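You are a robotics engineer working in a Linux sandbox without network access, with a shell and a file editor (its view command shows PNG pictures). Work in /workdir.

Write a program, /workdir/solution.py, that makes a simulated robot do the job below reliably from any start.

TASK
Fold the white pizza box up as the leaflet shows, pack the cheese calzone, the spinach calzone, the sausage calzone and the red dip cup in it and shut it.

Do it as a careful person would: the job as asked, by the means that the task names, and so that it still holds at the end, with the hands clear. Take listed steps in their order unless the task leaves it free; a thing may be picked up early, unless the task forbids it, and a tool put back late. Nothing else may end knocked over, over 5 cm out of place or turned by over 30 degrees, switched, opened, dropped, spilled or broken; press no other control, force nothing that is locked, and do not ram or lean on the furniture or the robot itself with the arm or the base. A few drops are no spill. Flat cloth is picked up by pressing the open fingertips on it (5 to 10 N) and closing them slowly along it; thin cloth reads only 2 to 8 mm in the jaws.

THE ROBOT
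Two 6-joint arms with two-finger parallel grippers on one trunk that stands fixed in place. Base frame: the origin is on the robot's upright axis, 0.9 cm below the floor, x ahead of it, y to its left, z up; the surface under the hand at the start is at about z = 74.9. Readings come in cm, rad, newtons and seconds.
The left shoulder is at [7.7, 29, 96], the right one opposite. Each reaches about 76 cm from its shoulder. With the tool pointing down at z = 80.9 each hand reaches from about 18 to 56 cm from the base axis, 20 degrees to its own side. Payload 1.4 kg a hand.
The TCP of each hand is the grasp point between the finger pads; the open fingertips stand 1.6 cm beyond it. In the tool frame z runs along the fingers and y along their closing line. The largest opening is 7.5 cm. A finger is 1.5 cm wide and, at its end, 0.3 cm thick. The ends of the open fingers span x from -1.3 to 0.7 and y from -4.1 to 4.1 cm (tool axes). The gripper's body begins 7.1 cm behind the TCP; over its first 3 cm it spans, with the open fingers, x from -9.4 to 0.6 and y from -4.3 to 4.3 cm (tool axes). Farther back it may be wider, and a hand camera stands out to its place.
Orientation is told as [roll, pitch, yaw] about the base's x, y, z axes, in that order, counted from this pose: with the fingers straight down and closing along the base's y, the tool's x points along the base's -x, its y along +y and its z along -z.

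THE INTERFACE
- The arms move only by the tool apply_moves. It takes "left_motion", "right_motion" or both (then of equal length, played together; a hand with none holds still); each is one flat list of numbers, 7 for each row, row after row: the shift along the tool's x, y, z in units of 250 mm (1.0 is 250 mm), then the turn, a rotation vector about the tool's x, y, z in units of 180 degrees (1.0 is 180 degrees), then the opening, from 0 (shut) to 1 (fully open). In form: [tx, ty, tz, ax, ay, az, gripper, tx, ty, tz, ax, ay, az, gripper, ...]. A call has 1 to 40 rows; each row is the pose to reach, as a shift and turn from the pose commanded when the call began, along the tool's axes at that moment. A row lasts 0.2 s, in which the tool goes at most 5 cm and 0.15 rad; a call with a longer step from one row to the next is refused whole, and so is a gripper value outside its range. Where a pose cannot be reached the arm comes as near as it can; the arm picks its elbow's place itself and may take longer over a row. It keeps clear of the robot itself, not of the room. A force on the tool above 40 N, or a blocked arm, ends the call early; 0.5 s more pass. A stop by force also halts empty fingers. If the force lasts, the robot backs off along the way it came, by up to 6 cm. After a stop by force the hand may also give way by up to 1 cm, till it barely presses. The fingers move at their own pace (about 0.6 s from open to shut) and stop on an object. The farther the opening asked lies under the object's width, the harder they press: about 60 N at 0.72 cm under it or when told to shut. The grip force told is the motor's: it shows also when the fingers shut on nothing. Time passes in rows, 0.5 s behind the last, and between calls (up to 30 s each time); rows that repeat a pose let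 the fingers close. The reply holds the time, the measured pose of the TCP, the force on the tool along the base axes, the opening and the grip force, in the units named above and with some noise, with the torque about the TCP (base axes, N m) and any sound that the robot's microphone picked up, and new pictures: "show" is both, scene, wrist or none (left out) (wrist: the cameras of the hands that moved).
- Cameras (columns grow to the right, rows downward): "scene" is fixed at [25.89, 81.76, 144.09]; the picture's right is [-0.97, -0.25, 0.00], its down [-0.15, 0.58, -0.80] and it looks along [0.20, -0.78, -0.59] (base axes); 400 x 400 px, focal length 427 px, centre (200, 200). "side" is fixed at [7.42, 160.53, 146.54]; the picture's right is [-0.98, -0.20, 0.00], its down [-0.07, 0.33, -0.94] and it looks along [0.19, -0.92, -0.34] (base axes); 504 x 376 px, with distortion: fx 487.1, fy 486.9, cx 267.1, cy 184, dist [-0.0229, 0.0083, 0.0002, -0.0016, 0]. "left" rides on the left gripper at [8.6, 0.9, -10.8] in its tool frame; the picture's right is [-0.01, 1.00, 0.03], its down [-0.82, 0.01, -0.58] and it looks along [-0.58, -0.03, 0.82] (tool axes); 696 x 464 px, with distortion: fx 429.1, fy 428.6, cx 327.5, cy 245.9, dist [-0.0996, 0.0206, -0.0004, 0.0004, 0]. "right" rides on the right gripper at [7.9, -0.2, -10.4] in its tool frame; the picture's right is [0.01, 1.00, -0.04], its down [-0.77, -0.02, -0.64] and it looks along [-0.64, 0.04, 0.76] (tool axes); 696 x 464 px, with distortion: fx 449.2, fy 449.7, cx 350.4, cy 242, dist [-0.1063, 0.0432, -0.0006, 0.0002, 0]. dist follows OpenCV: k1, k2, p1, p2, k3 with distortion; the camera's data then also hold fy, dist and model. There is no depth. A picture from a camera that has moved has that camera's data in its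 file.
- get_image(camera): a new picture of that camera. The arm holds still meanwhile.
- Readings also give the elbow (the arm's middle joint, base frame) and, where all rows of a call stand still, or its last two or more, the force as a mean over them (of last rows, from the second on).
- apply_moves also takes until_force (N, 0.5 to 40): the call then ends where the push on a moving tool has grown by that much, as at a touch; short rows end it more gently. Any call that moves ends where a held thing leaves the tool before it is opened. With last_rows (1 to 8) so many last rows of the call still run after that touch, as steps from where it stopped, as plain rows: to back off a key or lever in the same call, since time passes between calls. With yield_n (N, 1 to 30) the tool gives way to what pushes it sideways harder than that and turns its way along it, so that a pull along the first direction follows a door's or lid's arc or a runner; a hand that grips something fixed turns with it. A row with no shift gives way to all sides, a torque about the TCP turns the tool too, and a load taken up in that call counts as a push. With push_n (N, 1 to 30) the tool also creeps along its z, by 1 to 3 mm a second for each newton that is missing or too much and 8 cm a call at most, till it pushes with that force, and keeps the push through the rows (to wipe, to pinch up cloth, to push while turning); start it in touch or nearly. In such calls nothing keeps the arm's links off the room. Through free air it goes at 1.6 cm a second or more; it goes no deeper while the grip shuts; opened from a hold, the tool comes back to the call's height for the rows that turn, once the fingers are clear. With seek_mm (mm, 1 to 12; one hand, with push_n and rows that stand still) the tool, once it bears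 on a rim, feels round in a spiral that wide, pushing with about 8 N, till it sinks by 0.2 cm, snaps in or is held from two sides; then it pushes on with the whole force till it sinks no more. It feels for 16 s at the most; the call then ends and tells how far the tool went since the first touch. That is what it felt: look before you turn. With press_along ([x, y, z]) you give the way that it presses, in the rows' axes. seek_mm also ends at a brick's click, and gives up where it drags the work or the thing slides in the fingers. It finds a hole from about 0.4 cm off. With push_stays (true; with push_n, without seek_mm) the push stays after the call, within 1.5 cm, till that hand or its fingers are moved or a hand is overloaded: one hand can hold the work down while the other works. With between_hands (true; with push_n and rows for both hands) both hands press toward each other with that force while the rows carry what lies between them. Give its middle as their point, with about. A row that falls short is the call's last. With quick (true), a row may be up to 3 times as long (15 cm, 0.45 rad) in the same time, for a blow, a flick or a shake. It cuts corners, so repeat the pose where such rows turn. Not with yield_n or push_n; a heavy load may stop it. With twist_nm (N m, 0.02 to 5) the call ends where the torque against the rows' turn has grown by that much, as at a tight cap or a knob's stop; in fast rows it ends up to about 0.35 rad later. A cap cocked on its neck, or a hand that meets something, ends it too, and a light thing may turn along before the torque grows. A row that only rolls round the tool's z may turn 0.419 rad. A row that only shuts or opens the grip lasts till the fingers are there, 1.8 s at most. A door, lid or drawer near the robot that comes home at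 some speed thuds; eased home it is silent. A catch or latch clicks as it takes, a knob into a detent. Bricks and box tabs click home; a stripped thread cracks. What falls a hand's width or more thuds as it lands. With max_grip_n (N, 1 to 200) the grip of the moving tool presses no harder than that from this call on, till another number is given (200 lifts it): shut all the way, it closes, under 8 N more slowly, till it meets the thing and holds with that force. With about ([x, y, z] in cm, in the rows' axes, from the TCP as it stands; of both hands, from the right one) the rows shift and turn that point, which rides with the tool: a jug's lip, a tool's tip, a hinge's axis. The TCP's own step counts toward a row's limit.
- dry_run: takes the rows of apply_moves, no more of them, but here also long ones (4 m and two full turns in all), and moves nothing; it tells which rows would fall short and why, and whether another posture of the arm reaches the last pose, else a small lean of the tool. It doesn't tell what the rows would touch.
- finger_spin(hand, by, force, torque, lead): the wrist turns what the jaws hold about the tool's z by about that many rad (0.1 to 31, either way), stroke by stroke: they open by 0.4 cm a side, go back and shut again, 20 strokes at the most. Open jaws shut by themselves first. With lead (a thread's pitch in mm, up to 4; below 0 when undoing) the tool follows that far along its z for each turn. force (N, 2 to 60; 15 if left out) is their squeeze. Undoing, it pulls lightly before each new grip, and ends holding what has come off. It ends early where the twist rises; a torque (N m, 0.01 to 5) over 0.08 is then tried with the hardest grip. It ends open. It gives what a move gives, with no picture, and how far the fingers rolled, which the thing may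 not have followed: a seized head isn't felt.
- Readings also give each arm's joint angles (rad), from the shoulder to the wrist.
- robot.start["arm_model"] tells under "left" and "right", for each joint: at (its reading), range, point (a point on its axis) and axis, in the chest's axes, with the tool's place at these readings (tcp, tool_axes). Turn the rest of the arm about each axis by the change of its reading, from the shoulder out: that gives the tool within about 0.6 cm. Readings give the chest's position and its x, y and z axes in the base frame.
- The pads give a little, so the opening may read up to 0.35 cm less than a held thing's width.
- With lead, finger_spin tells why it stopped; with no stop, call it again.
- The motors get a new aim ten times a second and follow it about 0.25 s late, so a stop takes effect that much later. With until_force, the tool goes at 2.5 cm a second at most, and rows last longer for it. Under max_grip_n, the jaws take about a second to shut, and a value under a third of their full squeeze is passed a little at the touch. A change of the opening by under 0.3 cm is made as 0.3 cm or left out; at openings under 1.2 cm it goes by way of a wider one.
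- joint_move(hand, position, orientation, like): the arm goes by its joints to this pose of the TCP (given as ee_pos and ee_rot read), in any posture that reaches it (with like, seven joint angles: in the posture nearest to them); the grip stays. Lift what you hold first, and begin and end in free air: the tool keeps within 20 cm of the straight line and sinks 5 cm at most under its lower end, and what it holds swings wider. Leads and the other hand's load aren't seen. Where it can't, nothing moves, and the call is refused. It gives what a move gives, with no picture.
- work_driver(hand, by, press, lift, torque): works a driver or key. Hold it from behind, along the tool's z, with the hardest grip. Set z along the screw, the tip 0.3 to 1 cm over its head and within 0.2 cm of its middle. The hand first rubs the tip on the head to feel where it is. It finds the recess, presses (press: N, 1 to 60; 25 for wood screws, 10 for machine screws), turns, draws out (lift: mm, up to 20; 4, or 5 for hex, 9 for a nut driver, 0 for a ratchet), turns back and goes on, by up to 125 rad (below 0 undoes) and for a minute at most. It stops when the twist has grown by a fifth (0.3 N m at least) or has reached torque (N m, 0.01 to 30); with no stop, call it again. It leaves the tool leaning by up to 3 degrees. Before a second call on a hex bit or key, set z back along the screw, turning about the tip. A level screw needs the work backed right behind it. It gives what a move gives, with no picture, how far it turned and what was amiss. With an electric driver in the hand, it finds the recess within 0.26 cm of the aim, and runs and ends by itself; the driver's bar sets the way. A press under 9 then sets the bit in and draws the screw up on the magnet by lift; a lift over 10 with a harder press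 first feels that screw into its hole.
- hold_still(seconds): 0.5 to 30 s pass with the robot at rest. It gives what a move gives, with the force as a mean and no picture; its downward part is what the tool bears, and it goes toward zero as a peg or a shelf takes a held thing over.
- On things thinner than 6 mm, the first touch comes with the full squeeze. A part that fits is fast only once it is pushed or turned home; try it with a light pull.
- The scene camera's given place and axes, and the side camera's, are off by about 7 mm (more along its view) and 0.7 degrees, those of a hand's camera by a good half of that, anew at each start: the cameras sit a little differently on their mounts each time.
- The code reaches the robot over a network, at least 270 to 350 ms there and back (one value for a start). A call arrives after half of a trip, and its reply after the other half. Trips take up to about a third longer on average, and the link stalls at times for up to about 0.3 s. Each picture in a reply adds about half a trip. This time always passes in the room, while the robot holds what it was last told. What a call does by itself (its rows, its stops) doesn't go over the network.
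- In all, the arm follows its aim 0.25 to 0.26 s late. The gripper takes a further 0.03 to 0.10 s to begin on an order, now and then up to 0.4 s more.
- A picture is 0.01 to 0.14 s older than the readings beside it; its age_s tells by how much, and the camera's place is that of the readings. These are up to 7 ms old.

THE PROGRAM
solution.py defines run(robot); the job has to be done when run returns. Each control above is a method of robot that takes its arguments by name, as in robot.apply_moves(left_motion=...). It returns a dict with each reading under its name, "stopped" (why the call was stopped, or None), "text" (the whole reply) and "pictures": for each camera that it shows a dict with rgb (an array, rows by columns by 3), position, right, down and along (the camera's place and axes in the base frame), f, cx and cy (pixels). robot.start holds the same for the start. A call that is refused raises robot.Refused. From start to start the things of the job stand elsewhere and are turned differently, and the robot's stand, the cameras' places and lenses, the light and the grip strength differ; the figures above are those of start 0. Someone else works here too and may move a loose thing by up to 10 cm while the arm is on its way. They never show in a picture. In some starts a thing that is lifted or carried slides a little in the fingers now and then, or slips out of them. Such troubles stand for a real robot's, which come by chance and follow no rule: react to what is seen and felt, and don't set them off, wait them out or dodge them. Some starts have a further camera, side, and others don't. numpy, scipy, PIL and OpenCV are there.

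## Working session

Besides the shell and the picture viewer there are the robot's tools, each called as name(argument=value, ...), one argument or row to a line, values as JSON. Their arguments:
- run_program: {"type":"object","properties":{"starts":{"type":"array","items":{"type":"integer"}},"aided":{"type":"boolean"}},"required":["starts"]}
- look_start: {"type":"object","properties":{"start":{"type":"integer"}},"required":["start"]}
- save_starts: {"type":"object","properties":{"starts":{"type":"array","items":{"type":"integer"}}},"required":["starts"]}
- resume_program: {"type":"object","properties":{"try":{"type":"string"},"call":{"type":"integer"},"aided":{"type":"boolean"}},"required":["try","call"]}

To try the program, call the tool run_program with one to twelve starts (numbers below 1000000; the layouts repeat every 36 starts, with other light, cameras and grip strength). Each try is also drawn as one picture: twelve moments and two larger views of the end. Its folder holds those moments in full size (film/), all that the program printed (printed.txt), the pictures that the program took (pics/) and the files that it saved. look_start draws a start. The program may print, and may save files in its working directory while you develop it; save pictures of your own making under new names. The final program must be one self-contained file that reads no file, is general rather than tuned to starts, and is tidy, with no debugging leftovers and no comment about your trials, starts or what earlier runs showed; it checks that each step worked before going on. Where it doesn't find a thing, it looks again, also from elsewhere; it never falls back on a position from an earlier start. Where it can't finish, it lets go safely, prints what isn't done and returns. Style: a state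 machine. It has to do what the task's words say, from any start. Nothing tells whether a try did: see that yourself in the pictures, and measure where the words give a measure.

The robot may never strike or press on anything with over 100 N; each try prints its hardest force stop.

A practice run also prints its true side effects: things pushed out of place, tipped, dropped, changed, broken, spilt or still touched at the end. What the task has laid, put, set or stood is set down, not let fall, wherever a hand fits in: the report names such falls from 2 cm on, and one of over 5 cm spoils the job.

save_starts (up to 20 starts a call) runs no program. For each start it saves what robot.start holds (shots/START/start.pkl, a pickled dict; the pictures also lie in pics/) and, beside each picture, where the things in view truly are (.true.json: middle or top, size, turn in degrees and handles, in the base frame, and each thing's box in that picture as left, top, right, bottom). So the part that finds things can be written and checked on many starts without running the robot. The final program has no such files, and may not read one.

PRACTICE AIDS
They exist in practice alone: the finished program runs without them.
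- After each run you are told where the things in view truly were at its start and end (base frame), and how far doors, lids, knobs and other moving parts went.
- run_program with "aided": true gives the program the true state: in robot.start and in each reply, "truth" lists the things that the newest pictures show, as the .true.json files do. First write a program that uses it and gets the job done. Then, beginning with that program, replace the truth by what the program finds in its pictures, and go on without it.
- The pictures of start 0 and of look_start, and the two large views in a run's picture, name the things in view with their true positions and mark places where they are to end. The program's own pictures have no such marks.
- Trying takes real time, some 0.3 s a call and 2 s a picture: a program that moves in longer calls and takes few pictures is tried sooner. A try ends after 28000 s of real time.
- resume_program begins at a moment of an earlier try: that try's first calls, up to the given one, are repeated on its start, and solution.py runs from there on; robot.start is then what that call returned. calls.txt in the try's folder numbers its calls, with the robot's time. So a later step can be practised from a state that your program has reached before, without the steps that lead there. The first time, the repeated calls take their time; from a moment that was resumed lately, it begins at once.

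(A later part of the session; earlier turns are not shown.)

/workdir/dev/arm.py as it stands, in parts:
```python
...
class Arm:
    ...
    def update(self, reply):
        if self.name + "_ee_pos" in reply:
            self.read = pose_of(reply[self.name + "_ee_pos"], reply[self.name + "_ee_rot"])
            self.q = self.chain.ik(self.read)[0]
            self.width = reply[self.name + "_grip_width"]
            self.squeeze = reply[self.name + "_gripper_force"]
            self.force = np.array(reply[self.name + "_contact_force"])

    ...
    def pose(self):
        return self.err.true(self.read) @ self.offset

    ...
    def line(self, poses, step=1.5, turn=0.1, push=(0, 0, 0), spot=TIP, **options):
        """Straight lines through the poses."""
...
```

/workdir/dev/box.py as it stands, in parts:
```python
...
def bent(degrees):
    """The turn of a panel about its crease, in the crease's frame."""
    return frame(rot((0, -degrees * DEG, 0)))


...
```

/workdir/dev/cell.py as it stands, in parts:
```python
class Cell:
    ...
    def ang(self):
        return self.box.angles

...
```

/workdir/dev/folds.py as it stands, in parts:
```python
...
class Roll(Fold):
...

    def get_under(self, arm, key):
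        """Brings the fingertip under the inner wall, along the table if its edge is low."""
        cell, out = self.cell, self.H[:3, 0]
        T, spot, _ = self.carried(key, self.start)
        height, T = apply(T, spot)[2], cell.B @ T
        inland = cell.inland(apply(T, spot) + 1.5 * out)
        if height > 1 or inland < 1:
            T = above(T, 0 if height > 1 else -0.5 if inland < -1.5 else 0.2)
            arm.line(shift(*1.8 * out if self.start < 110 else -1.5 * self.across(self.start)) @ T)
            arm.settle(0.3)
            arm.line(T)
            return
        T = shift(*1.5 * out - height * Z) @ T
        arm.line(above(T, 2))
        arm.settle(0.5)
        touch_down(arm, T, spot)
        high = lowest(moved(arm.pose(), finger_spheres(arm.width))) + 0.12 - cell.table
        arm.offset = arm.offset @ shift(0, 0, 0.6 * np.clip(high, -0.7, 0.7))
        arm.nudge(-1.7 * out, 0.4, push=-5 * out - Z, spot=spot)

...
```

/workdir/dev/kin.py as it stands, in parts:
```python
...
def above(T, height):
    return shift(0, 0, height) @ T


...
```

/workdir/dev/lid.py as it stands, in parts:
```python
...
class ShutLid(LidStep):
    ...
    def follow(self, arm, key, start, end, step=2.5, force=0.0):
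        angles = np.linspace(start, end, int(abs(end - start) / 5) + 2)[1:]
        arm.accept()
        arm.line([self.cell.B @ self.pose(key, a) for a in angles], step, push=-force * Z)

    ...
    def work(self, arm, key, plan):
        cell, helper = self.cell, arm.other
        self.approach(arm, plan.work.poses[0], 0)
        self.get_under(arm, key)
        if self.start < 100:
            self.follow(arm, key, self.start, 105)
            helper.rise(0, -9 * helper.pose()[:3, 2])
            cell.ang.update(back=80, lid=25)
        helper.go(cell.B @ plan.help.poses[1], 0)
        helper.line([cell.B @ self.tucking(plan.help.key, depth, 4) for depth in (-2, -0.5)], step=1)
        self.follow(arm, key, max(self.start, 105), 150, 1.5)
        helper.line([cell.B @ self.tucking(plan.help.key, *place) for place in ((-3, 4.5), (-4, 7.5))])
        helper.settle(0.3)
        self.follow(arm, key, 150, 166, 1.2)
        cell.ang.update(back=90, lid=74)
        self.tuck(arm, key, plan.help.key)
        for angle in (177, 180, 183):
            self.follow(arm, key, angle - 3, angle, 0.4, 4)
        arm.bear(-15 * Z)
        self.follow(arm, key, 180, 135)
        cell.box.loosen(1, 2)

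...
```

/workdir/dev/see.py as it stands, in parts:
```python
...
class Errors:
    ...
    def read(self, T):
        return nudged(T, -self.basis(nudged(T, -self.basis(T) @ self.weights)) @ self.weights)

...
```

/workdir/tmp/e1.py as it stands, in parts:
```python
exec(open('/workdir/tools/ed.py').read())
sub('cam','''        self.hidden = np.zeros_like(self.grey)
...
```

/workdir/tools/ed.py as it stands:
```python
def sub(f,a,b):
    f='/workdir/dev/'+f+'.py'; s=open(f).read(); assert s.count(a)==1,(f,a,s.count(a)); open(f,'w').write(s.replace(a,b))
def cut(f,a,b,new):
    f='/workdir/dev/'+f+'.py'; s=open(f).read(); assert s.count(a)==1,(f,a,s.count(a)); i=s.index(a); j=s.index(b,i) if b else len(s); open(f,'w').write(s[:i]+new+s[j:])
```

```bash
cd /workdir; export OMP_NUM_THREADS=1; for r in 0 3 35 1 6 8 31; do echo "== $r"; grep -E 'ShutLid' runs/085_start$r/notes.txt | cut -c1-170; done; for r in 0 6; do a=$(grep -m1 ShutLid runs/085_start$r/notes.txt | awk '{print $2}'); python3 tools/lg.py 085_start$r $((a+9)) $((a+30)) back lid wing+ flap | cut -c1-120; echo; done
```

```text
== 0
[599] 565 ShutLid lid r(30,-1,0,11.5) l(-20,1) v0.80 ^94 back=88(86) lid=94(95) flap=86(86) w+=88(83) w-=90(93) be+=90(90) be-=90(89) | 43.4 15.9 180 e-0.0,-0.4,-1
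== 3
[633] 599 ShutLid lid r(30,-1,0,11.5) l(-10,1) v0.83 ^94 back=88(87) lid=94(95) flap=86(86) w+=88(84) w-=92(91) be+=91(91) be-=91(91) | 43.6 14.8 180 e0.4,0.2,1
== 35
[775] 743 ShutLid lid r(0,-1,-4,11.5) l(-10,1) v0.88 ^94 back=88(86) lid=94(95) flap=86(86) w+=88(88) w-=92(94) be+=90(90) be-=90(96) | 41.9 9.8 175 e0.6,-0.2,-0
== 1
[625] 590 ShutLid lid r(20,-1,0,10) l(-10,1) v0.83 ^88 back=52(56) lid=50(45) flap=-5(-5) w+=10(10) w-=93(95) be+=93(92) be-=88(88) | 41.3 17.3 179 e0.1,0.3,1
[659] 625 ShutLid lid r(30,-1,0,11.5) l(0,1) v0.77 ^58 back=51(51) lid=49(49) flap=-5(-5) w+=10(10) w-=89(95) be+=93(89) be-=89(87) | 41.4 17.4 179 e0.9,12.5,7
[710] 679 ShutLid lid r(0,-1,-4,13) l(-10,1) v0.87 ^78 back=52(52) lid=50(50) flap=-9(-4) w+=10(10) w-=92(93) be+=92(93) be-=89(86) | 39.3 7.3 179 e1.0,7.4,-13
== 6
[720] 686 ShutLid lid r(30,-1,0,11.5) l(-10,1) v0.83 ^41 back=38(38) lid=18(18) flap=89(87) w+=64(64) w-=86(86) be+=88(88) be-=91(92) | 44.5 19.4 180 e0.5,7.5,-0
[734] 732 ShutLid lid r(30,-1,-4,10) l(-30,1) v0.25 ^0 back=38(38) lid=18(18) flap=89(87) w+=64(64) w-=86(86) be+=88(88) be-=91(92) | 44.5 19.4 180 e0.5,7.5,-0
== 8
[641] 606 ShutLid lid r(30,-1,0,11.5) l(0,1) v0.83 ^40 back=34(34) lid=16(16) flap=91(93) w+=75(76) w-=92(96) be+=89(87) be-=92(91) | 42.1 14.8 174 e3.3,12.9,0
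[644] 641 ShutLid lid r(20,-1,-4,10) l(-10,1) v0.67 ^16 back=34(34) lid=16(16) flap=91(93) w+=75(76) w-=92(96) be+=89(87) be-=92(91) | 42.1 14.8 174 e3.3,12.9,0
[686] 664 ShutLid lid r(10,-1,-4,13) l(-10,1) v0.80 ^40 back=90(90) lid=37(74) flap=91(87) w+=73(75) w-=92(87) be+=91(89) be-=92(92) | 39.5 7.3 177 e3.9,9.6,-17
== 31
[778] 737 ShutLid lid r(0,-1,0,11.5) l(-10,1) v0.95 ^40 back=62(62) lid=25(27) flap=81(76) w+=75(75) w-=90(85) be+=90(82) be-=94(92) | 42.2 9.0 178 e1.0,0.0,-1
574 r bear<touch_down -0.1,38.4,0.1 F -0,2,7 w0.0 g46 box 0.0,0.0 -0  6 -4 84 77 
575 r line<nudge -0.2,38.4,0.6 F -1,0,-3 w0.0 g46 box 0.0,0.0 -0  6 -4 84 77 
576 r line<get_under -0.1,36.1,0.2 F -1,4,-0 w0.0 g46 box 0.0,0.0 -0  5 -4 84 77 
577 r line<follow -0.8,8.3,19.2 F 4,5,-1 w0.0 g46 box -0.5,-0.5 2  89 10 84 77 
578 l line<rise -0.2,-2.4,8.0 F -5,2,-1 w0.0 g46 box -0.5,-0.5 2  89 10 84 77 
579 l go<work -0.4,-14.8,7.6 F 0,0,3 w0.0 g46 box -0.5,-0.5 2  89 9 84 77 
580 l line<work -0.5,-11.6,3.9 F -5,-3,-2 w0.0 g46 box -0.5,-0.5 1  89 9 84 77 
581 r line<follow -0.9,0.4,12.5 F 4,6,-0 w0.0 g46 box -0.5,-0.5 2  90 55 87 77 
582 l line<work -0.4,-14.6,7.6 F -0,1,-1 w0.0 g46 box -0.5,-0.5 2  90 55 87 77 
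583 r line<follow -0.8,-0.9,9.5 F 4,6,2 w0.0 g46 box -0.5,-0.5 2  90 71 88 77 
584 l line<tuck 0.2,-8.9,7.1 F -4,-3,-4 w0.0 g46 box -0.5,-0.5 2  90 70 88 109 
585 r line<follow -0.8,-0.8,9.6 F 5,9,4 w0.0 g46 box -0.5,-0.5 2  90 70 88 109 
586 l line<tuck 0.2,-8.6,6.7 F 1,-2,1 w0.0 g46 box -0.5,-0.5 2  90 72 88 112 
587 r line<follow -0.8,-1.0,8.2 F 3,6,5 w0.0 g46 box -0.5,-0.5 2  90 78 88 117 
588 l line<tuck 0.2,-8.9,5.7 F 0,-2,2 w0.0 g46 box -0.5,-0.2 1  90 85 88 115 
589 r line<follow -0.7,-0.7,7.0 F 4,6,2 w0.0 g46 box -0.5,-0.0 1  90 87 88 116 
590 l line<tuck -0.4,-14.7,6.9 F 5,3,1 w0.0 g46 box -0.5,0.1 1  90 92 88 88 
591 r line<follow -0.2,-0.1,6.0 F 1,4,-2 w0.0 g46 box -0.5,0.2 1  90 92 88 88 
592 r line<follow 0.0,-0.2,5.4 F 7,9,5 w0.0 g46 box -0.5,0.1 1  90 91 88 89 
593 r line<follow -0.1,-0.2,5.4 F -2,-3,8 w0.0 g46 box -0.5,0.1 1  90 91 88 89 
594 r bear<work 0.1,-0.1,5.1 F 1,0,15 w0.0 g46 box -0.5,0.1 1  90 91 88 89 
595 r line<follow -0.3,2.5,14.5 F -4,-6,1 w0.0 g46 box -0.5,0.2 1  88 94 88 86 

695 r bear<touch_down -0.2,38.5,-0.0 F 2,1,7 w0.0 g46 box 0.0,0.0 -0  6 -3 71 88 
696 r line<nudge -0.3,38.6,0.3 F -0,-1,-3 w0.0 g46 box 0.0,0.0 -0  6 -3 71 88 
697 r line<get_under -0.2,36.1,0.1 F -2,5,-1 w0.0 g46 box 0.0,0.0 -0  6 -4 71 88 
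698 r line<follow -0.5,8.3,19.0 F 5,4,-1 w0.0 g46 box -0.2,-0.5 2  89 10 71 88 
699 l line<rise 0.3,-2.3,8.4 F -0,1,-2 w0.0 g44 box -0.2,-0.5 2  89 10 71 88 
700 l go<work -0.5,-14.8,7.6 F 0,-0,1 w0.0 g43 box -0.2,-0.5 2  89 9 71 88 
701 l line<work -0.7,-11.3,4.2 F -4,-4,-1 w0.0 g43 box -0.2,-0.4 2  89 9 71 88 
702 r line<follow -2.2,1.2,15.0 F 7,10,9 w0.0 g46 box -1.6,-0.8 7  89 40 70 88 
703 l line<work -0.4,-14.4,7.6 F -0,1,-2 w0.0 g43 box -1.6,-0.9 7  91 41 66 88 
704 r line<follow -0.3,0.4,7.9 F 5,7,-0 w0.0 g46 box -1.1,-11.1 4  76 25 64 88 
705 l line<tuck -0.1,-7.8,8.2 F -5,-3,-2 w0.0 g43 box -1.4,-11.5 3  73 25 64 88 
706 r line<follow -0.4,0.1,7.9 F 4,6,-0 w0.0 g46 box -1.4,-11.5 3  74 25 64 88 
707 l line<tuck -0.3,-7.7,7.6 F 0,-0,2 w0.0 g43 box -1.4,-11.5 3  74 25 64 88 
708 r line<follow 0.7,1.2,4.6 F 5,8,-0 w0.0 g46 box -1.4,-11.5 3  74 26 64 88 
709 l line<tuck -0.3,-7.7,6.8 F -1,-1,2 w0.0 g44 box -1.4,-11.6 3  74 26 64 88 
710 r line<follow 0.3,0.5,5.5 F 2,4,-2 w0.0 g46 box -1.4,-11.6 3  76 26 64 88 
711 l line<tuck -0.6,-14.2,7.3 F 5,2,1 w0.0 g44 box -1.4,-11.6 3  76 26 64 88 
712 r line<follow 0.3,0.5,4.8 F 3,5,2 w0.0 g46 box -1.4,-11.6 3  76 26 64 88 
713 r line<follow 0.2,0.4,3.4 F 5,8,0 w0.0 g46 box -1.4,-11.6 3  79 26 64 88 
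714 r line<follow 0.2,0.4,3.6 F -2,-2,-2 w0.0 g46 box -1.4,-11.6 3  79 26 64 88 
715 r bear<work 2.0,2.7,0.4 F 0,-0,2 w0.0 g46 box -1.4,-11.6 3  76 26 64 88 
716 r line<follow -0.5,2.4,14.5 F -4,-5,-0 w0.0 g46 box -1.6,-12.1 2  76 24 64 88 
```

```bash
cd /workdir; export OMP_NUM_THREADS=1; for r in 085_start3 085_start35 085_start1 085_start8 085_start31 082_start12 082_start15 082_start22; do for a in $(grep ShutLid runs/$r/notes.txt | awk '{print $2}'); do grep "\] $a ShutLid" runs/$r/notes.txt | cut -c1-60; python3 tools/lg.py $r $((a+3)) $((a+24)) back lid wing+ wing- | grep 'line<follow' | head -3| cut -c1-120; done; done
```

```text
[633] 599 ShutLid lid r(30,-1,0,11.5) l(-10,1) v0.83 ^94 bac
611 r line<follow -0.7,8.3,19.3 F 4,5,-2 w0.0 g40 box -0.2,-0.5 2  90 10 84 92 
615 r line<follow -1.0,0.6,12.4 F 5,6,1 w0.0 g41 box -0.2,-0.4 2  90 57 87 92 
617 r line<follow -0.9,-0.7,9.4 F 4,7,1 w0.0 g40 box -0.2,-0.4 2  90 73 87 92 
[775] 743 ShutLid lid r(0,-1,-4,11.5) l(-10,1) v0.88 ^94 bac
753 r line<follow 5.0,8.6,18.6 F 5,4,-1 w0.0 g37 box -0.1,-0.0 -0  89 10 86 92 
757 r line<follow 4.4,0.5,12.0 F 5,5,1 w0.0 g36 box 0.0,-0.6 -1  89 55 87 92 
759 r line<follow 4.4,-0.7,9.1 F 5,5,0 w0.0 g37 box 0.0,-0.6 -1  89 71 87 92 
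[625] 590 ShutLid lid r(20,-1,0,10) l(-10,1) v0.83 ^88 back=
602 r line<follow -0.6,8.7,17.7 F 4,5,-1 w0.0 g42 box -0.2,-0.8 2  88 10 73 93 
606 r line<follow -1.9,2.3,14.1 F 5,11,9 w0.0 g42 box -1.2,-1.0 6  91 40 71 93 
609 r line<follow -2.8,-1.3,13.7 F 4,8,8 w0.0 g42 box -2.0,-4.6 7  91 42 62 93 
[659] 625 ShutLid lid r(30,-1,0,11.5) l(0,1) v0.77 ^58 back=
636 r line<follow -0.6,8.2,19.0 F 5,5,-1 w0.0 g38 box 0.0,0.0 0  58 53 10 93 
640 r line<follow -5.3,3.4,15.5 F 2,12,7 w0.0 g38 box -2.5,-1.6 11  66 58 10 91 
643 r line<follow -1.0,0.2,8.7 F 5,8,0 w0.0 g37 box -1.1,-9.6 8  73 55 10 89 
[710] 679 ShutLid lid r(0,-1,-4,13) l(-10,1) v0.87 ^78 back=
688 r line<follow 4.6,7.7,20.3 F 4,4,-0 w0.0 g41 box 0.0,0.0 -0  48 53 10 89 
692 r line<follow 5.0,1.0,18.3 F 4,16,22 w0.0 g42 box 0.0,-2.0 -7  48 58 10 89 
694 r line<follow 4.0,-2.9,13.5 F 6,10,12 w0.0 g42 box -1.3,-7.9 -13  48 56 11 84 
[641] 606 ShutLid lid r(30,-1,0,11.5) l(0,1) v0.83 ^40 back=
618 r line<follow -0.3,8.3,18.1 F 3,6,-1 w0.0 g41 box -0.0,-0.9 4  6 10 75 92 
622 r line<follow -3.0,2.7,13.1 F 4,12,6 w0.0 g41 box -1.5,-1.0 10  91 40 75 92 
625 r line<follow -0.6,0.1,8.1 F 5,9,0 w0.0 g41 box -0.5,-9.5 4  90 28 75 92 
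[644] 641 ShutLid lid r(20,-1,-4,10) l(-10,1) v0.67 ^16 back
[686] 664 ShutLid lid r(10,-1,-4,13) l(-10,1) v0.80 ^40 back
672 r line<follow 3.6,7.8,20.3 F 4,3,-1 w0.0 g41 box 0.0,0.0 -0  80 26 75 92 
676 r line<follow 3.2,-0.3,16.4 F 6,13,13 w0.0 g40 box -0.2,-1.4 -4  80 40 74 92 
678 r line<follow 2.1,-3.3,12.6 F 5,7,9 w0.0 g40 box -2.0,-7.2 -14  91 40 73 92 
[778] 737 ShutLid lid r(0,-1,0,11.5) l(-10,1) v0.95 ^40 back
755 r line<follow 0.9,8.1,17.8 F 6,4,-0 w0.0 g45 box -0.1,-0.3 1  90 12 78 90 
759 r line<follow 0.8,2.2,14.4 F 5,12,14 w0.0 g44 box -0.1,-0.5 1  91 40 77 90 
[599] 588 ShutLid lid r(30,-1,0,11.5) l(0,1) v0.83 ^0 back=6
[684] 653 ShutLid lid r(10,-1,4,13) l(-20,1) v0.86 ^10 back=
664 r line<follow -4.3,10.0,17.7 F 5,3,-1 w0.0 g46 box -0.1,-0.0 1  86 10 86 93 
668 r line<follow -5.0,-1.2,9.1 F 5,5,1 w0.0 g46 box 1.2,-10.6 15  90 6 86 92 
670 r line<follow -4.8,-1.4,8.7 F 4,5,1 w0.0 g46 box 1.3,-10.8 15  90 6 86 92 
[595] 565 ShutLid lid r(20,-1,-4,13) l(-10,1) v0.84 ^16 back
576 r line<follow 3.3,9.8,17.9 F 4,5,-2 w0.0 g44 box -0.4,-0.8 2  6 10 90 93 
579 r line<follow 3.1,-1.3,9.2 F 6,8,1 w0.0 g45 box -1.3,-10.9 -11  90 9 90 93 
581 r line<follow 3.3,-1.2,8.5 F 5,8,1 w0.0 g45 box -1.4,-10.9 -11  90 8 90 93 
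[610] 580 ShutLid lid r(30,-1,0,11.5) l(-10,1) v0.83 ^10 bac
591 r line<follow -0.7,10.4,17.0 F 4,4,0 w0.0 g42 box -0.4,-0.7 3  83 10 86 93 
594 r line<follow -1.0,0.2,9.0 F 4,7,0 w0.0 g42 box -0.3,-10.4 4  90 9 85 93 
596 r line<follow -1.0,0.1,8.8 F 4,7,1 w0.0 g42 box -0.3,-10.4 4  90 9 85 93 
[613] 610 ShutLid lid r(30,-1,-4,10) l(-10,1) v0.65 ^0 back=
```

```bash
cd /workdir; export OMP_NUM_THREADS=1; cat > tmp/e.py <<'E'
exec(open('/workdir/tools/ed.py').read())
sub('lid','''        self.follow(arm, key, max(self.start, 105), 150, 1.5)
''','''        self.follow(arm, key, max(self.start, 105), 150, 1.5)
        if arm.force @ (self.H @ bent(150))[:3, 2] < -8.5:
            return self.give_way(arm, key)
''')
sub('lid','''    def get_under(self, arm, key):
        """Brings the fingertips under the lid's''','''    def give_way(self, arm, key):
        """Lets the lid spring open again, as a wing has landed on a wall."""
        self.follow(arm, key, 135, 50)
        arm.line([self.cell.B @ above(self.pose(key, 50, 3), z) for z in (0, 7)])
        self.cell.ang.update(back=38, lid=18)

    def get_under(self, arm, key):
        """Brings the fingertips under the lid's''')
E
python3 tmp/e.py; ./mk x3; python3 tools/mock.py 18
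```

```text
[19] SURVEY [39.9 17.2 74.6] 179 ([39.9, 17.2, 74.6], 179.0) inland 18.7 ca[41. 53.] ca[53. 49.] ca[ 35. -43.] cu[ 29. -30.] [0. 0. 0.] [0. 0. 0.]
[33] 19 Pinch s- l(-10,-1,0,46)  v0.90 ^0 s-=0(19) be-=0(0) | 39.9 17.2 179
[60] 33 Sweep s- l(-20,-1,0,-4) r(6,4,42,90,315) v0.53 sw89/4 m-0.1,-0.7 sw164/6 ^0 s-=0(86) be-=0(0) | 39.9 17.2 179
[68] 60 Move s- l(20,-1,0,1)  v0.86 ^0 s-=0(87) be-=0(0) | 43.0 15.0 177
[81] 68 Pinch s+ l(10,1,-3,36)  v0.70 ^0 s+=0(19) be+=0(0) | 43.0 15.0 177
[108] 81 Sweep s+ l(20,1,0,-10) r(0,8,30,90,225) v0.53 sw89/4 m-0.2,-0.7 sw162/6 ^0 s+=0(86) be+=0(0) | 43.0 15.0 177
[121] 108 Pinch inner l(0,1,2.5,46)  v0.96 ^0 inner=0(19) rim=-0(0) | 43.0 15.0 177
[139] 121 Ear fe+ l(0,0,270) r(-6,26,0,0,225) v0.92 sw152/6 ^0 fe+=-0(78) s+=0(86) | 43.0 15.0 177
[158] 139 Ear be+ l(0,0,90) r(-6,26,30,90,180) v0.87 sw169/7 ^0 be+=0(86) s+=0(86) | 43.0 15.0 177
[176] 158 Ear fe- l(15,315,270) r(6,26,15,90,180) v0.87 sw152/6 ^0 fe-=-0(78) s-=0(87) | 43.0 15.0 177
[184] 176 Move s+ l(0,-1,0,1)  v1.00 ^0 s+=0(87) be+=0(86) | 40.5 15.0 177
[202] 184 Ear be- r(42,90,270) l(0,-8,15,270,135) v0.74 sw168/7 ^0 be-=0(86) s-=0(87) | 40.5 15.0 177
[257] 202 Roll front l(0,1,5) r(0,4,30,90,270) v0.40 sw176/8 sw262/5 ^0 front=-0(90) rim=-0(86) inner=0(94) s+=0(89) s-=0(89) fe+=-0(90) fe-=-0(90) | 40.5 15.0 177
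[265] 257 Move s- l(-20,1,0,1)  v0.90 ^0 s-=0(87) be-=0(86) | 35.5 15.0 193
[303] 265 Latch front l(0,1,2) r(0,4,15,45,180) v0.63 ^0 front=-0(90) rim=-0(86) inner=0(94) s+=0(89) s-=0(89) fe+=-0(90) fe-=-0(90) | 35.5 15.0 193
[317] 303 Pinch w+ r(-10,-1,0,36)  v0.59 ^0 w+=0(19) | 35.5 15.0 193
[346] 317 Sweep w+ r(-20,-1,-3,-20) l(-6,22,30,270,135) v0.72 sw89/4 m-0.2,-0.7 sw179/8 ^0 w+=0(94) | 35.5 15.0 193
[355] 346 Move s- l(-20,1,0,1)  v0.90 ^0 s-=0(87) be-=0(86) | 40.5 15.0 177
[369] 355 Pinch w- r(10,-1,0,46)  v0.90 ^0 w-=0(19) | 40.5 15.0 177
[398] 369 Sweep w- r(40,-1,-3,-10) l(0,22,30,315,180) v0.37 sw88/4 m-0.1,-0.8 sw185/8 ^0 w-=0(94) | 40.5 15.0 177
[411] 398 Pinch flap r(0,-1,-4,46)  v0.94 ^0 flap=0(19) | 40.5 15.0 177
[439] 411 Sweep flap r(20,-1,0,-20) l(0,18,15,315,180) v0.77 sw89/4 m-0.1,-0.8 sw163/7 ^0 flap=0(84) | 40.5 15.0 177
[453] 439 Carry cup [ 29. -30.] r(280,0,-15,0,0,28) v0.94 to [5.1 5.5]-60 w4.7 d[ 0. -0. -0.] seen [5.1 5.5] 1.0
[468] 453 Carry calzone [41. 53.] l(0,0,0,0,0,2) v0.85 to [ 5.1 -3.1]90 w4.7 d[-0.  0. -0.] seen [ 5.1 -3.1] 1.0
[482] 468 Carry calzone [53. 49.] l(0,0,-20,0,0,1) v0.71 to [-3.1 -5. ]180 w4.7 d[-0.  0. -0.] seen [-3.1 -5. ] 1.0
[497] 482 Carry calzone [ 35. -43.] r(180,-14,-30,0,0,1) v0.63 to [-5.1  3.3]90 w4.7 d[ 0. -0. -0.] seen [-5.1  3.3] 1.0
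[513] 497 LiftLid lid r(1,29,1,-20,0) l(-30,1) v0.65 ^0 back=-0(6) lid=0(0) flap=0(84) w+=0(94) w-=0(94) be+=0(86) be-=0(86) | 40.5 15.0 177
[544] 513 ShutLid lid r(20,-1,0,11.5) l(0,1) v0.88 ^0 back=-0(88) lid=0(90) flap=0(84) w+=0(94) w-=0(94) be+=0(86) be-=0(86) | 40.5 15.0 177
[549] CHECK [40.5 15.  74.6] 177 ([39.9, 17.2, 74.6], 179.0) inland 19.3 cu[35. 10.] ca[36. 18.] ca[44. 20.] ca[45. 11.]
[549] END CHECK faults 0 cpu 16
```

run_program(
  starts=[1,5,6,8,9,13,31,2,10,16,21,27],
  aided=true,
)

```text
start 1: the program ran to its end; ended at 2319 s after 789 calls; force stops 0; side effects: none; picture: runs/088_start1/film.png
truly, at the start (base frame, cm): white pizza box middle [44.6, 11.2, 73.4], turned 159.0 degrees; cheese calzone middle [59.7, -37.8, 74.3], turned -35.0 degrees; white pizza box inside top [44.6, 11.1, 73.6], turned 159.0 degrees; spinach calzone middle [69.2, 30.2, 74.3], turned 45.0 degrees; sausage calzone middle [31.9, 38.5, 74.3], turned 71.0 degrees; red dip cup middle [30.1, -39.9, 74.6], turned -95.0 degrees; white pizza box right side middle [32.6, 15.8, 73.4], turned to 0.0 degrees (shut 90.0, open 0.0); white pizza box right back ear middle [28.0, 3.4, 73.4], turned to 0.0 degrees (shut 90.0, open 0.0); white pizza box right front ear middle [37.3, 28.2, 73.4], turned to -0.0 degrees (shut 90.0, open 0.0); white pizza box back wall middle [39.9, -1.2, 73.4], turned to -0.0 degrees (shut 90.0, open 0.0); filling hopper middle [50.7, -71.5, 76.5], turned 84.0 degrees; white pizza box lid flap middle [31.1, -24.8, 73.4], turned to 0.0 degrees (shut 90.0, open 0.0); white pizza box front wall middle [49.3, 23.7, 73.4], turned to -0.0 degrees (shut 90.0, open 0.0); white pizza box wall top middle [50.4, 26.5, 73.4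], turned to -0.0 degrees (shut 90.0, open 0.0); white pizza box right lid wing middle [24.2, -9.4, 73.4], turned to 0.0 degrees (shut 90.0, open 0.0); white pizza box inner wall middle [51.4, 29.3, 73.4], turned to 0.0 degrees (shut 90.0, open 0.0)
truly, at the end (base frame, cm): white pizza box middle [39.9, 3.0, 73.4], turned 179.0 degrees; cheese calzone middle [44.6, -0.4, 74.6], turned 86.0 degrees; white pizza box inside top [39.9, 2.8, 73.6], turned 179.0 degrees; spinach calzone middle [43.0, 8.1, 74.6], turned -2.0 degrees; sausage calzone middle [34.8, 6.5, 74.6], turned -91.0 degrees; red dip cup middle [34.5, -2.3, 74.9], turned 58.0 degrees; white pizza box lid flap middle [40.1, 10.4, 86.8], turned to 91.8 degrees (shut 90.0, open 0.0); white pizza box right front ear middle [32.9, 13.5, 76.1], turned to 89.6 degrees (shut 90.0, open 0.0); white pizza box wall top middle [40.2, 13.3, 78.8], turned to 81.0 degrees (shut 90.0, open 0.0); white pizza box front wall middle [40.2, 13.6, 76.1], turned to 89.5 degrees (shut 90.0, open 0.0); white pizza box inner wall middle [40.2, 12.9, 76.2], turned to 98.1 degrees (shut 90.0, open 0.0); filling hopper middle [50.7, -71.5, 76.5], turned 84.0 degrees; white pizza box right back ear middle [32.4, -7.2, 76.1], turned to 89.2 degrees (shut 90.0, open 0.0); white pizza box left front ear middle [47.4, 13.1, 76.1], turned to 89.6 degrees (shut 90.0, open 0.0); white pizza box back wall middle [39.6, -8.0, 76.1], turned to 84.1 degrees (shut 90.0, open 0.0); white pizza box right lid wing middle [30.2, 2.2, 82.1], turned to 89.9 degrees (shut 90.0, open 0.0)
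truly, parts that move: white pizza box right side turns from 90 (shut) to 0 (open) degrees: 0 at the start, 0 to 157.5 on the way, 89.6 at the end; white pizza box right back ear turns from 90 (shut) to 0 (open) degrees: 0 at the start, -64.6 to 167.2 on the way, 89.2 at the end; white pizza box right front ear turns from 90 (shut) to 0 (open) degrees: -0 at the start, -64.6 to 152.9 on the way, 89.6 at the end; white pizza box back wall turns from 90 (shut) to 0 (open) degrees: -0 at the start, -0.1 to 90.5 on the way, 84.1 at the end; white pizza box lid flap turns from 90 (shut) to 0 (open) degrees: 0 at the start, 0 to 172 on the way, 91.8 at the end; white pizza box front wall turns from 90 (shut) to 0 (open) degrees: -0 at the start, -0.1 to 91.9 on the way, 89.5 at the end; white pizza box wall top turns from 90 (shut) to 0 (open) degrees: -0 at the start, -0.4 to 81.6 on the way, 81 at the end; white pizza box right lid wing turns from 90 (shut) to 0 (open) degrees: 0 at the start, 0 to 172 on the way, 89.9 at the end
Not done: shut the lid, check the shut box. Last trouble: it did not work in several tries.
[789] END SHUT faults 0 cpu 209

start 5: the program ran to its end; ended at 2064 s after 683 calls; force stops 0; side effects: spinach calzone was let fall 3 cm into its place; picture: runs/088_start5/film.png
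truly, at the start (base frame, cm): white pizza box middle [33.0, 17.0, 75.0], turned -177.0 degrees; cheese calzone middle [51.8, 42.2, 75.9], turned -169.0 degrees; white pizza box inside top [33.0, 16.8, 75.2], turned -177.0 degrees; spinach calzone middle [38.9, -45.2, 75.9], turned 125.0 degrees; sausage calzone middle [24.7, 43.5, 75.9], turned 169.0 degrees; red dip cup middle [41.9, -27.5, 76.2], turned -160.0 degrees; white pizza box right lid wing middle [22.6, -10.1, 75.0], turned to 0.0 degrees (shut 90.0, open 0.0); white pizza box front wall middle [32.3, 30.3, 75.0], turned to -0.0 degrees (shut 90.0, open 0.0); white pizza box lid middle [34.3, -9.1, 75.0], turned to 0.0 degrees (shut 90.0, open 0.0); white pizza box right back ear middle [20.9, 3.1, 75.0], turned to 0.0 degrees (shut 90.0, open 0.0); white pizza box wall top middle [32.2, 33.2, 75.0], turned to -0.0 degrees (shut 90.0, open 0.0); white pizza box back wall middle [33.7, 3.6, 75.0], turned to -0.0 degrees (shut 90.0, open 0.0); white pizza box inner wall middle [32.0, 36.2, 75.0], turned to 0.0 degrees (shut 90.0, open 0.0); white pizza box right side middle [20.2, 16.3, 75.0], turned to 0.0 degrees (shut 90.0, open 0.0); white pizza box left side middle [45.8, 17.6, 75.0], turned to 0.0 degrees (shut 90.0, open 0.0); white pizza box right front ear middle [19.5, 29.5, 75.0], turned to -0.0 degrees (shut 90.0, open 0.0)
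truly, at the end (base frame, cm): white pizza box middle [32.6, 24.5, 75.0], turned -166.0 degrees; cheese calzone middle [39.0, 22.8, 76.2], turned 102.0 degrees; white pizza box inside top [32.7, 24.3, 75.2], turned -166.0 degrees; spinach calzone middle [43.4, 11.6, 76.2], turned -136.0 degrees; sausage calzone middle [24.1, 42.3, 75.9], turned -176.0 degrees; red dip cup middle [29.7, 18.5, 76.5], turned -149.0 degrees; white pizza box wall top middle [30.1, 34.5, 80.4], turned to 80.2 degrees (shut 90.0, open 0.0); white pizza box front wall middle [30.1, 34.9, 77.7], turned to 89.5 degrees (shut 90.0, open 0.0); white pizza box inner wall middle [30.2, 34.2, 77.9], turned to 98.9 degrees (shut 90.0, open 0.0); white pizza box left front ear middle [37.2, 36.3, 77.8], turned to 89.6 degrees (shut 90.0, open 0.0); white pizza box right side middle [22.7, 22.0, 77.7], turned to 88.7 degrees (shut 90.0, open 0.0); white pizza box left side middle [42.5, 26.9, 77.7], turned to 88.7 degrees (shut 90.0, open 0.0); white pizza box right back ear middle [28.1, 12.6, 77.8], turned to 87.9 degrees (shut 90.0, open 0.0); white pizza box left back ear middle [42.2, 16.1, 77.8], turned to 87.7 degrees (shut 90.0, open 0.0); white pizza box back wall middle [35.9, 11.6, 75.0], turned to -0.0 degrees (shut 90.0, open 0.0); white pizza box lid flap middle [41.5, -11.0, 77.2], turned to 81.7 degrees (shut 90.0, open 0.0)
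truly, parts that move: white pizza box right lid wing turns from 90 (shut) to 0 (open) degrees: 0 at the start, 0 to 172 on the way, 103.3 at the end; white pizza box front wall turns from 90 (shut) to 0 (open) degrees: -0 at the start, -0.6 to 90.6 on the way, 89.5 at the end; white pizza box lid turns from 90 (shut) to 0 (open) degrees: 0 at the start, 0 to 0.2 on the way, 0 at the end; white pizza box right back ear turns from 90 (shut) to 0 (open) degrees: 0 at the start, -51.6 to 168.4 on the way, 87.9 at the end; white pizza box wall top turns from 90 (shut) to 0 (open) degrees: -0 at the start, -0 to 80.7 on the way, 80.2 at the end; white pizza box back wall turns from 90 (shut) to 0 (open) degrees: -0 at the start, -0.3 to 1.1 on the way, -0 at the end; white pizza box inner wall turns from 90 (shut) to 0 (open) degrees: 0 at the start, 0 to 124.1 on the way, 98.9 at the end; white pizza box right side turns from 90 (shut) to 0 (open) degrees: 0 at the start, 0 to 152.6 on the way, 88.7 at the end
[683] END PACK faults 3 cpu 153

start 6: the program ran to its end; ended at 2587 s after 882 calls; force stops 0; side effects: none; picture: runs/088_start6/film.png
truly, at the start (base frame, cm): white pizza box middle [43.3, -10.7, 73.7], turned 155.0 degrees; cheese calzone middle [39.5, 21.7, 74.5], turned 51.0 degrees; white pizza box inside top [43.2, -10.9, 73.8], turned 155.0 degrees; spinach calzone middle [45.3, -64.2, 74.5], turned 74.0 degrees; sausage calzone middle [55.2, 15.6, 74.5], turned -79.0 degrees; red dip cup middle [25.7, -58.2, 74.8], turned 47.0 degrees; white pizza box right side middle [31.6, -5.4, 73.7], turned to 0.0 degrees (shut 90.0, open 0.0); white pizza box right front ear middle [37.1, 6.7, 73.7], turned to -0.0 degrees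 (shut 90.0, open 0.0); white pizza box lid flap middle [27.3, -45.7, 73.7], turned to 0.0 degrees (shut 90.0, open 0.0); white pizza box right back ear middle [26.1, -17.4, 73.7], turned to 0.0 degrees (shut 90.0, open 0.0); white pizza box front wall middle [48.8, 1.4, 73.7], turned to -0.0 degrees (shut 90.0, open 0.0); white pizza box wall top middle [50.1, 4.1, 73.7], turned to -0.0 degrees (shut 90.0, open 0.0); white pizza box inner wall middle [51.3, 6.8, 73.7], turned to 0.0 degrees (shut 90.0, open 0.0); white pizza box back wall middle [37.7, -22.8, 73.7], turned to -0.0 degrees (shut 90.0, open 0.0); white pizza box lid middle [32.4, -34.5, 73.7], turned to 0.0 degrees (shut 90.0, open 0.0); white pizza box left lid wing middle [43.0, -39.7, 73.7], turned to 0.0 degrees (shut 90.0, open 0.0)
truly, at the end (base frame, cm): white pizza box middle [42.8, 11.5, 73.7], turned 179.0 degrees; cheese calzone middle [38.8, 5.9, 74.8], turned -1.0 degrees; white pizza box inside top [42.8, 11.3, 73.8], turned 179.0 degrees; spinach calzone middle [37.2, 15.2, 74.8], turned -85.0 degrees; sausage calzone middle [46.5, 17.0, 74.8], turned 4.0 degrees; red dip cup middle [47.9, 6.8, 75.1], turned 109.0 degrees; white pizza box lid flap middle [43.0, 19.0, 86.7], turned to 92.8 degrees (shut 90.0, open 0.0); white pizza box right front ear middle [35.8, 21.9, 76.3], turned to 89.6 degrees (shut 90.0, open 0.0); white pizza box wall top middle [43.0, 21.8, 79.0], turned to 79.3 degrees (shut 90.0, open 0.0); white pizza box front wall middle [43.0, 22.2, 76.3], turned to 89.6 degrees (shut 90.0, open 0.0); white pizza box inner wall middle [43.0, 21.4, 76.5], turned to 99.8 degrees (shut 90.0, open 0.0); white pizza box right lid wing middle [33.1, 10.7, 82.2], turned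 to 90.4 degrees (shut 90.0, open 0.0); white pizza box left front ear middle [50.3, 21.7, 76.3], turned to 89.6 degrees (shut 90.0, open 0.0); white pizza box right side middle [32.7, 11.7, 76.3], turned to 89.6 degrees (shut 90.0, open 0.0); white pizza box lid middle [42.8, 9.2, 83.8], turned to 66.9 degrees (shut 90.0, open 0.0); white pizza box left lid wing middle [52.3, 10.3, 82.2], turned to 95.1 degrees (shut 90.0, open 0.0)
truly, parts that move: white pizza box right side turns from 90 (shut) to 0 (open) degrees: 0 at the start, 0 to 161.2 on the way, 89.6 at the end; white pizza box right front ear turns from 90 (shut) to 0 (open) degrees: -0 at the start, -78.9 to 159.3 on the way, 89.6 at the end; white pizza box lid flap turns from 90 (shut) to 0 (open) degrees: 0 at the start, 0 to 172 on the way, 92.8 at the end; white pizza box right back ear turns from 90 (shut) to 0 (open) degrees: 0 at the start, -78.9 to 169.3 on the way, 89.2 at the end; white pizza box front wall turns from 90 (shut) to 0 (open) degrees: -0 at the start, -7.6 to 90.7 on the way, 89.6 at the end; white pizza box wall top turns from 90 (shut) to 0 (open) degrees: -0 at the start, -0 to 80 on the way, 79.3 at the end; white pizza box inner wall turns from 90 (shut) to 0 (open) degrees: 0 at the start, -0.8 to 125.8 on the way, 99.8 at the end; white pizza box back wall turns from 90 (shut) to 0 (open) degrees: -0 at the start, -0.7 to 89 on the way, 84.3 at the end
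Not done: shut the lid, check the shut box. Last trouble: the cup is not between the fingers.
[882] END SHUT faults 1 cpu 203

start 8: the program ran to its end; ended at 2641 s after 888 calls; force stops 0; side effects: none; picture: runs/088_start8/film.png
truly, at the start (base frame, cm): white pizza box middle [29.1, 5.8, 75.0], turned 176.0 degrees; cheese calzone middle [23.6, 37.2, 75.8], turned 95.0 degrees; white pizza box inside top [29.1, 5.6, 75.1], turned 176.0 degrees; spinach calzone middle [40.3, -55.7, 75.8], turned 40.0 degrees; sausage calzone middle [60.9, 15.9, 75.8], turned -48.0 degrees; red dip cup middle [15.9, -52.3, 76.1], turned -179.0 degrees; white pizza box right side middle [16.3, 6.7, 75.0], turned to 0.0 degrees (shut 90.0, open 0.0); white pizza box front wall middle [30.0, 19.1, 75.0], turned to -0.0 degrees (shut 90.0, open 0.0); white pizza box back wall middle [28.2, -7.5, 75.0], turned to -0.0 degrees (shut 90.0, open 0.0); white pizza box wall top middle [30.2, 22.1, 75.0], turned to -0.0 degrees (shut 90.0, open 0.0); white pizza box right front ear middle [17.3, 19.9, 75.0], turned to -0.0 degrees (shut 90.0, open 0.0); white pizza box left side middle [41.9, 4.9, 75.0], turned to 0.0 degrees (shut 90.0, open 0.0); white pizza box right back ear middle [15.4, -6.6, 75.0], turned to 0.0 degrees (shut 90.0, open 0.0); white pizza box inner wall middle [30.4, 25.0, 75.0], turned to 0.0 degrees (shut 90.0, open 0.0); filling hopper middle [37.1, -79.7, 78.1], turned 82.0 degrees; white pizza box left front ear middle [42.8, 18.1, 75.0], turned to -0.0 degrees (shut 90.0, open 0.0)
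truly, at the end (base frame, cm): white pizza box middle [43.7, 11.8, 75.0], turned -180.0 degrees; cheese calzone middle [38.6, 15.4, 76.1], turned 88.0 degrees; white pizza box inside top [43.7, 11.7, 75.1], turned -180.0 degrees; spinach calzone middle [48.6, 8.4, 76.1], turned 87.0 degrees; sausage calzone middle [46.4, 17.2, 76.1], turned 7.0 degrees; red dip cup middle [38.6, 5.5, 76.4], turned -88.0 degrees; white pizza box right front ear middle [36.4, 22.1, 77.6], turned to 89.6 degrees (shut 90.0, open 0.0); white pizza box lid flap middle [43.7, 19.5, 87.9], turned to 92.8 degrees (shut 90.0, open 0.0); white pizza box wall top middle [43.6, 22.2, 80.3], turned to 82.4 degrees (shut 90.0, open 0.0); white pizza box front wall middle [43.6, 22.5, 77.6], turned to 89.5 degrees (shut 90.0, open 0.0); white pizza box inner wall middle [43.6, 21.8, 77.7], turned to 96.8 degrees (shut 90.0, open 0.0); white pizza box right lid wing middle [34.0, 10.8, 83.4], turned to 89.3 degrees (shut 90.0, open 0.0); white pizza box left front ear middle [50.9, 22.2, 77.6], turned to 89.6 degrees (shut 90.0, open 0.0); white pizza box right side middle [33.5, 11.7, 77.6], turned to 89.6 degrees (shut 90.0, open 0.0); white pizza box lid middle [43.7, 9.6, 85.1], turned to 67.2 degrees (shut 90.0, open 0.0); filling hopper middle [37.1, -79.7, 78.1], turned 82.0 degrees
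truly, parts that move: white pizza box right side turns from 90 (shut) to 0 (open) degrees: 0 at the start, 0 to 158.9 on the way, 89.6 at the end; white pizza box front wall turns from 90 (shut) to 0 (open) degrees: -0 at the start, -11.3 to 91.1 on the way, 89.5 at the end; white pizza box back wall turns from 90 (shut) to 0 (open) degrees: -0 at the start, -0.1 to 90.5 on the way, 84.4 at the end; white pizza box wall top turns from 90 (shut) to 0 (open) degrees: -0 at the start, -0 to 82.8 on the way, 82.4 at the end; white pizza box right front ear turns from 90 (shut) to 0 (open) degrees: -0 at the start, -70.7 to 165.6 on the way, 89.6 at the end; white pizza box left side turns from 90 (shut) to 0 (open) degrees: 0 at the start, 0 to 138.8 on the way, 89.6 at the end; white pizza box right back ear turns from 90 (shut) to 0 (open) degrees: 0 at the start, -70.7 to 172 on the way, 89.6 at the end; white pizza box inner wall turns from 90 (shut) to 0 (open) degrees: 0 at the start, 0 to 123.8 on the way, 96.8 at the end
Not done: shut the lid, check the shut box. Last trouble: left arm: stopped in row 5 (left hand): the held thing left the tool; the commanded pose is now the measured one.
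[888] END SHUT faults 1 cpu 236

start 9: the program ran to its end; ended at 2465 s after 842 calls; force stops 2, the hardest at 40 N; side effects: none; picture: runs/088_start9/film.png
truly, at the start (base frame, cm): white pizza box middle [47.8, 8.8, 75.0], turned 174.0 degrees; cheese calzone middle [28.6, 37.2, 75.9], turned 103.0 degrees; white pizza box inside top [47.8, 8.7, 75.2], turned 174.0 degrees; spinach calzone middle [31.0, 51.5, 75.9], turned -177.0 degrees; sausage calzone middle [48.7, -47.2, 75.9], turned -160.0 degrees; red dip cup middle [33.2, -33.5, 76.2], turned 53.0 degrees; white pizza box right side middle [35.0, 10.1, 75.0], turned to 0.0 degrees (shut 90.0, open 0.0); white pizza box right back ear middle [33.8, -3.1, 75.0], turned to 0.0 degrees (shut 90.0, open 0.0); white pizza box right lid wing middle [33.5, -16.4, 75.0], turned to 0.0 degrees (shut 90.0, open 0.0); white pizza box right front ear middle [36.3, 23.3, 75.0], turned to -0.0 degrees (shut 90.0, open 0.0); white pizza box back wall middle [46.5, -4.4, 75.0], turned to -0.0 degrees (shut 90.0, open 0.0); white pizza box lid middle [45.3, -17.2, 75.0], turned to 0.0 degrees (shut 90.0, open 0.0); white pizza box front wall middle [49.1, 22.1, 75.0], turned to -0.0 degrees (shut 90.0, open 0.0); white pizza box wall top middle [49.4, 25.1, 75.0], turned to -0.0 degrees (shut 90.0, open 0.0); white pizza box inner wall middle [49.6, 28.0, 75.0], turned to 0.0 degrees (shut 90.0, open 0.0); white pizza box lid flap middle [44.1, -29.5, 75.0], turned to 0.0 degrees (shut 90.0, open 0.0)
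truly, at the end (base frame, cm): white pizza box middle [38.7, 10.1, 75.0], turned -170.0 degrees; cheese calzone middle [36.0, 4.2, 76.2], turned -169.0 degrees; white pizza box inside top [38.7, 9.9, 75.2], turned -170.0 degrees; spinach calzone middle [33.1, 13.0, 76.2], turned 101.0 degrees; sausage calzone middle [44.2, 8.0, 76.2], turned -86.0 degrees; red dip cup middle [43.3, 16.4, 76.5], turned -122.0 degrees; white pizza box wall top middle [36.9, 20.3, 80.4], turned to 81.3 degrees (shut 90.0, open 0.0); white pizza box right front ear middle [29.7, 19.0, 77.8], turned to 89.6 degrees (shut 90.0, open 0.0); white pizza box front wall middle [36.8, 20.6, 77.7], turned to 89.5 degrees (shut 90.0, open 0.0); white pizza box inner wall middle [36.9, 19.9, 77.8], turned to 97.8 degrees (shut 90.0, open 0.0); white pizza box left front ear middle [44.0, 21.5, 77.7], turned to 89.6 degrees (shut 90.0, open 0.0); filling hopper middle [51.4, -59.4, 78.1], turned 64.0 degrees; white pizza box right side middle [28.6, 8.3, 77.7], turned to 88.8 degrees (shut 90.0, open 0.0); yellow finger guard middle [61.6, -60.1, 78.0], turned 65.0 degrees; white pizza box right lid wing middle [30.6, -1.4, 89.1], turned to 83.9 degrees (shut 90.0, open 0.0); white pizza box left side middle [48.7, 11.8, 77.7], turned to 88.9 degrees (shut 90.0, open 0.0)
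truly, parts that move: white pizza box right side turns from 90 (shut) to 0 (open) degrees: 0 at the start, 0 to 159.5 on the way, 88.8 at the end; white pizza box right back ear turns from 90 (shut) to 0 (open) degrees: 0 at the start, -72.5 to 172 on the way, 90.2 at the end; white pizza box right lid wing turns from 90 (shut) to 0 (open) degrees: 0 at the start, 0 to 172 on the way, 83.9 at the end; white pizza box right front ear turns from 90 (shut) to 0 (open) degrees: -0 at the start, -72.6 to 157.2 on the way, 89.6 at the end; white pizza box back wall turns from 90 (shut) to 0 (open) degrees: -0 at the start, -0.4 to 90.5 on the way, 51.6 at the end; white pizza box lid turns from 90 (shut) to 0 (open) degrees: 0 at the start, -3.7 to 80.6 on the way, 49.4 at the end; white pizza box front wall turns from 90 (shut) to 0 (open) degrees: -0 at the start, -7.4 to 90.6 on the way, 89.5 at the end; white pizza box wall top turns from 90 (shut) to 0 (open) degrees: -0 at the start, -0.5 to 82.3 on the way, 81.3 at the end
[842] END SHUT faults 3 cpu 218

start 13: the program ran to its end; ended at 2495 s after 815 calls; force stops 0; side effects: none; picture: runs/088_start13/film.png
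truly, at the start (base frame, cm): white pizza box middle [45.4, 5.5, 74.2], turned -177.0 degrees; cheese calzone middle [24.8, 33.7, 75.1], turned -105.0 degrees; white pizza box inside top [45.4, 5.4, 74.4], turned -177.0 degrees; spinach calzone middle [63.7, -50.8, 75.1], turned 0.0 degrees; sausage calzone middle [57.8, 42.8, 75.1], turned 89.0 degrees; red dip cup middle [51.8, -41.0, 75.4], turned -89.0 degrees; white pizza box right side middle [32.6, 4.8, 74.2], turned to 0.0 degrees (shut 90.0, open 0.0); white pizza box right front ear middle [31.8, 18.0, 74.2], turned to -0.0 degrees (shut 90.0, open 0.0); white pizza box front wall middle [44.6, 18.8, 74.2], turned to -0.0 degrees (shut 90.0, open 0.0); white pizza box wall top middle [44.4, 21.8, 74.2], turned to -0.0 degrees (shut 90.0, open 0.0); white pizza box inner wall middle [44.2, 24.8, 74.2], turned to 0.0 degrees (shut 90.0, open 0.0); white pizza box right back ear middle [33.4, -8.4, 74.2], turned to 0.0 degrees (shut 90.0, open 0.0); white pizza box back wall middle [46.2, -7.8, 74.2], turned to -0.0 degrees (shut 90.0, open 0.0); white pizza box lid flap middle [47.7, -32.9, 74.2], turned to 0.0 degrees (shut 90.0, open 0.0); white pizza box left side middle [58.2, 6.3, 74.2], turned to 0.0 degrees (shut 90.0, open 0.0); white pizza box left front ear middle [57.4, 19.5, 74.2], turned to -0.0 degrees (shut 90.0, open 0.0)
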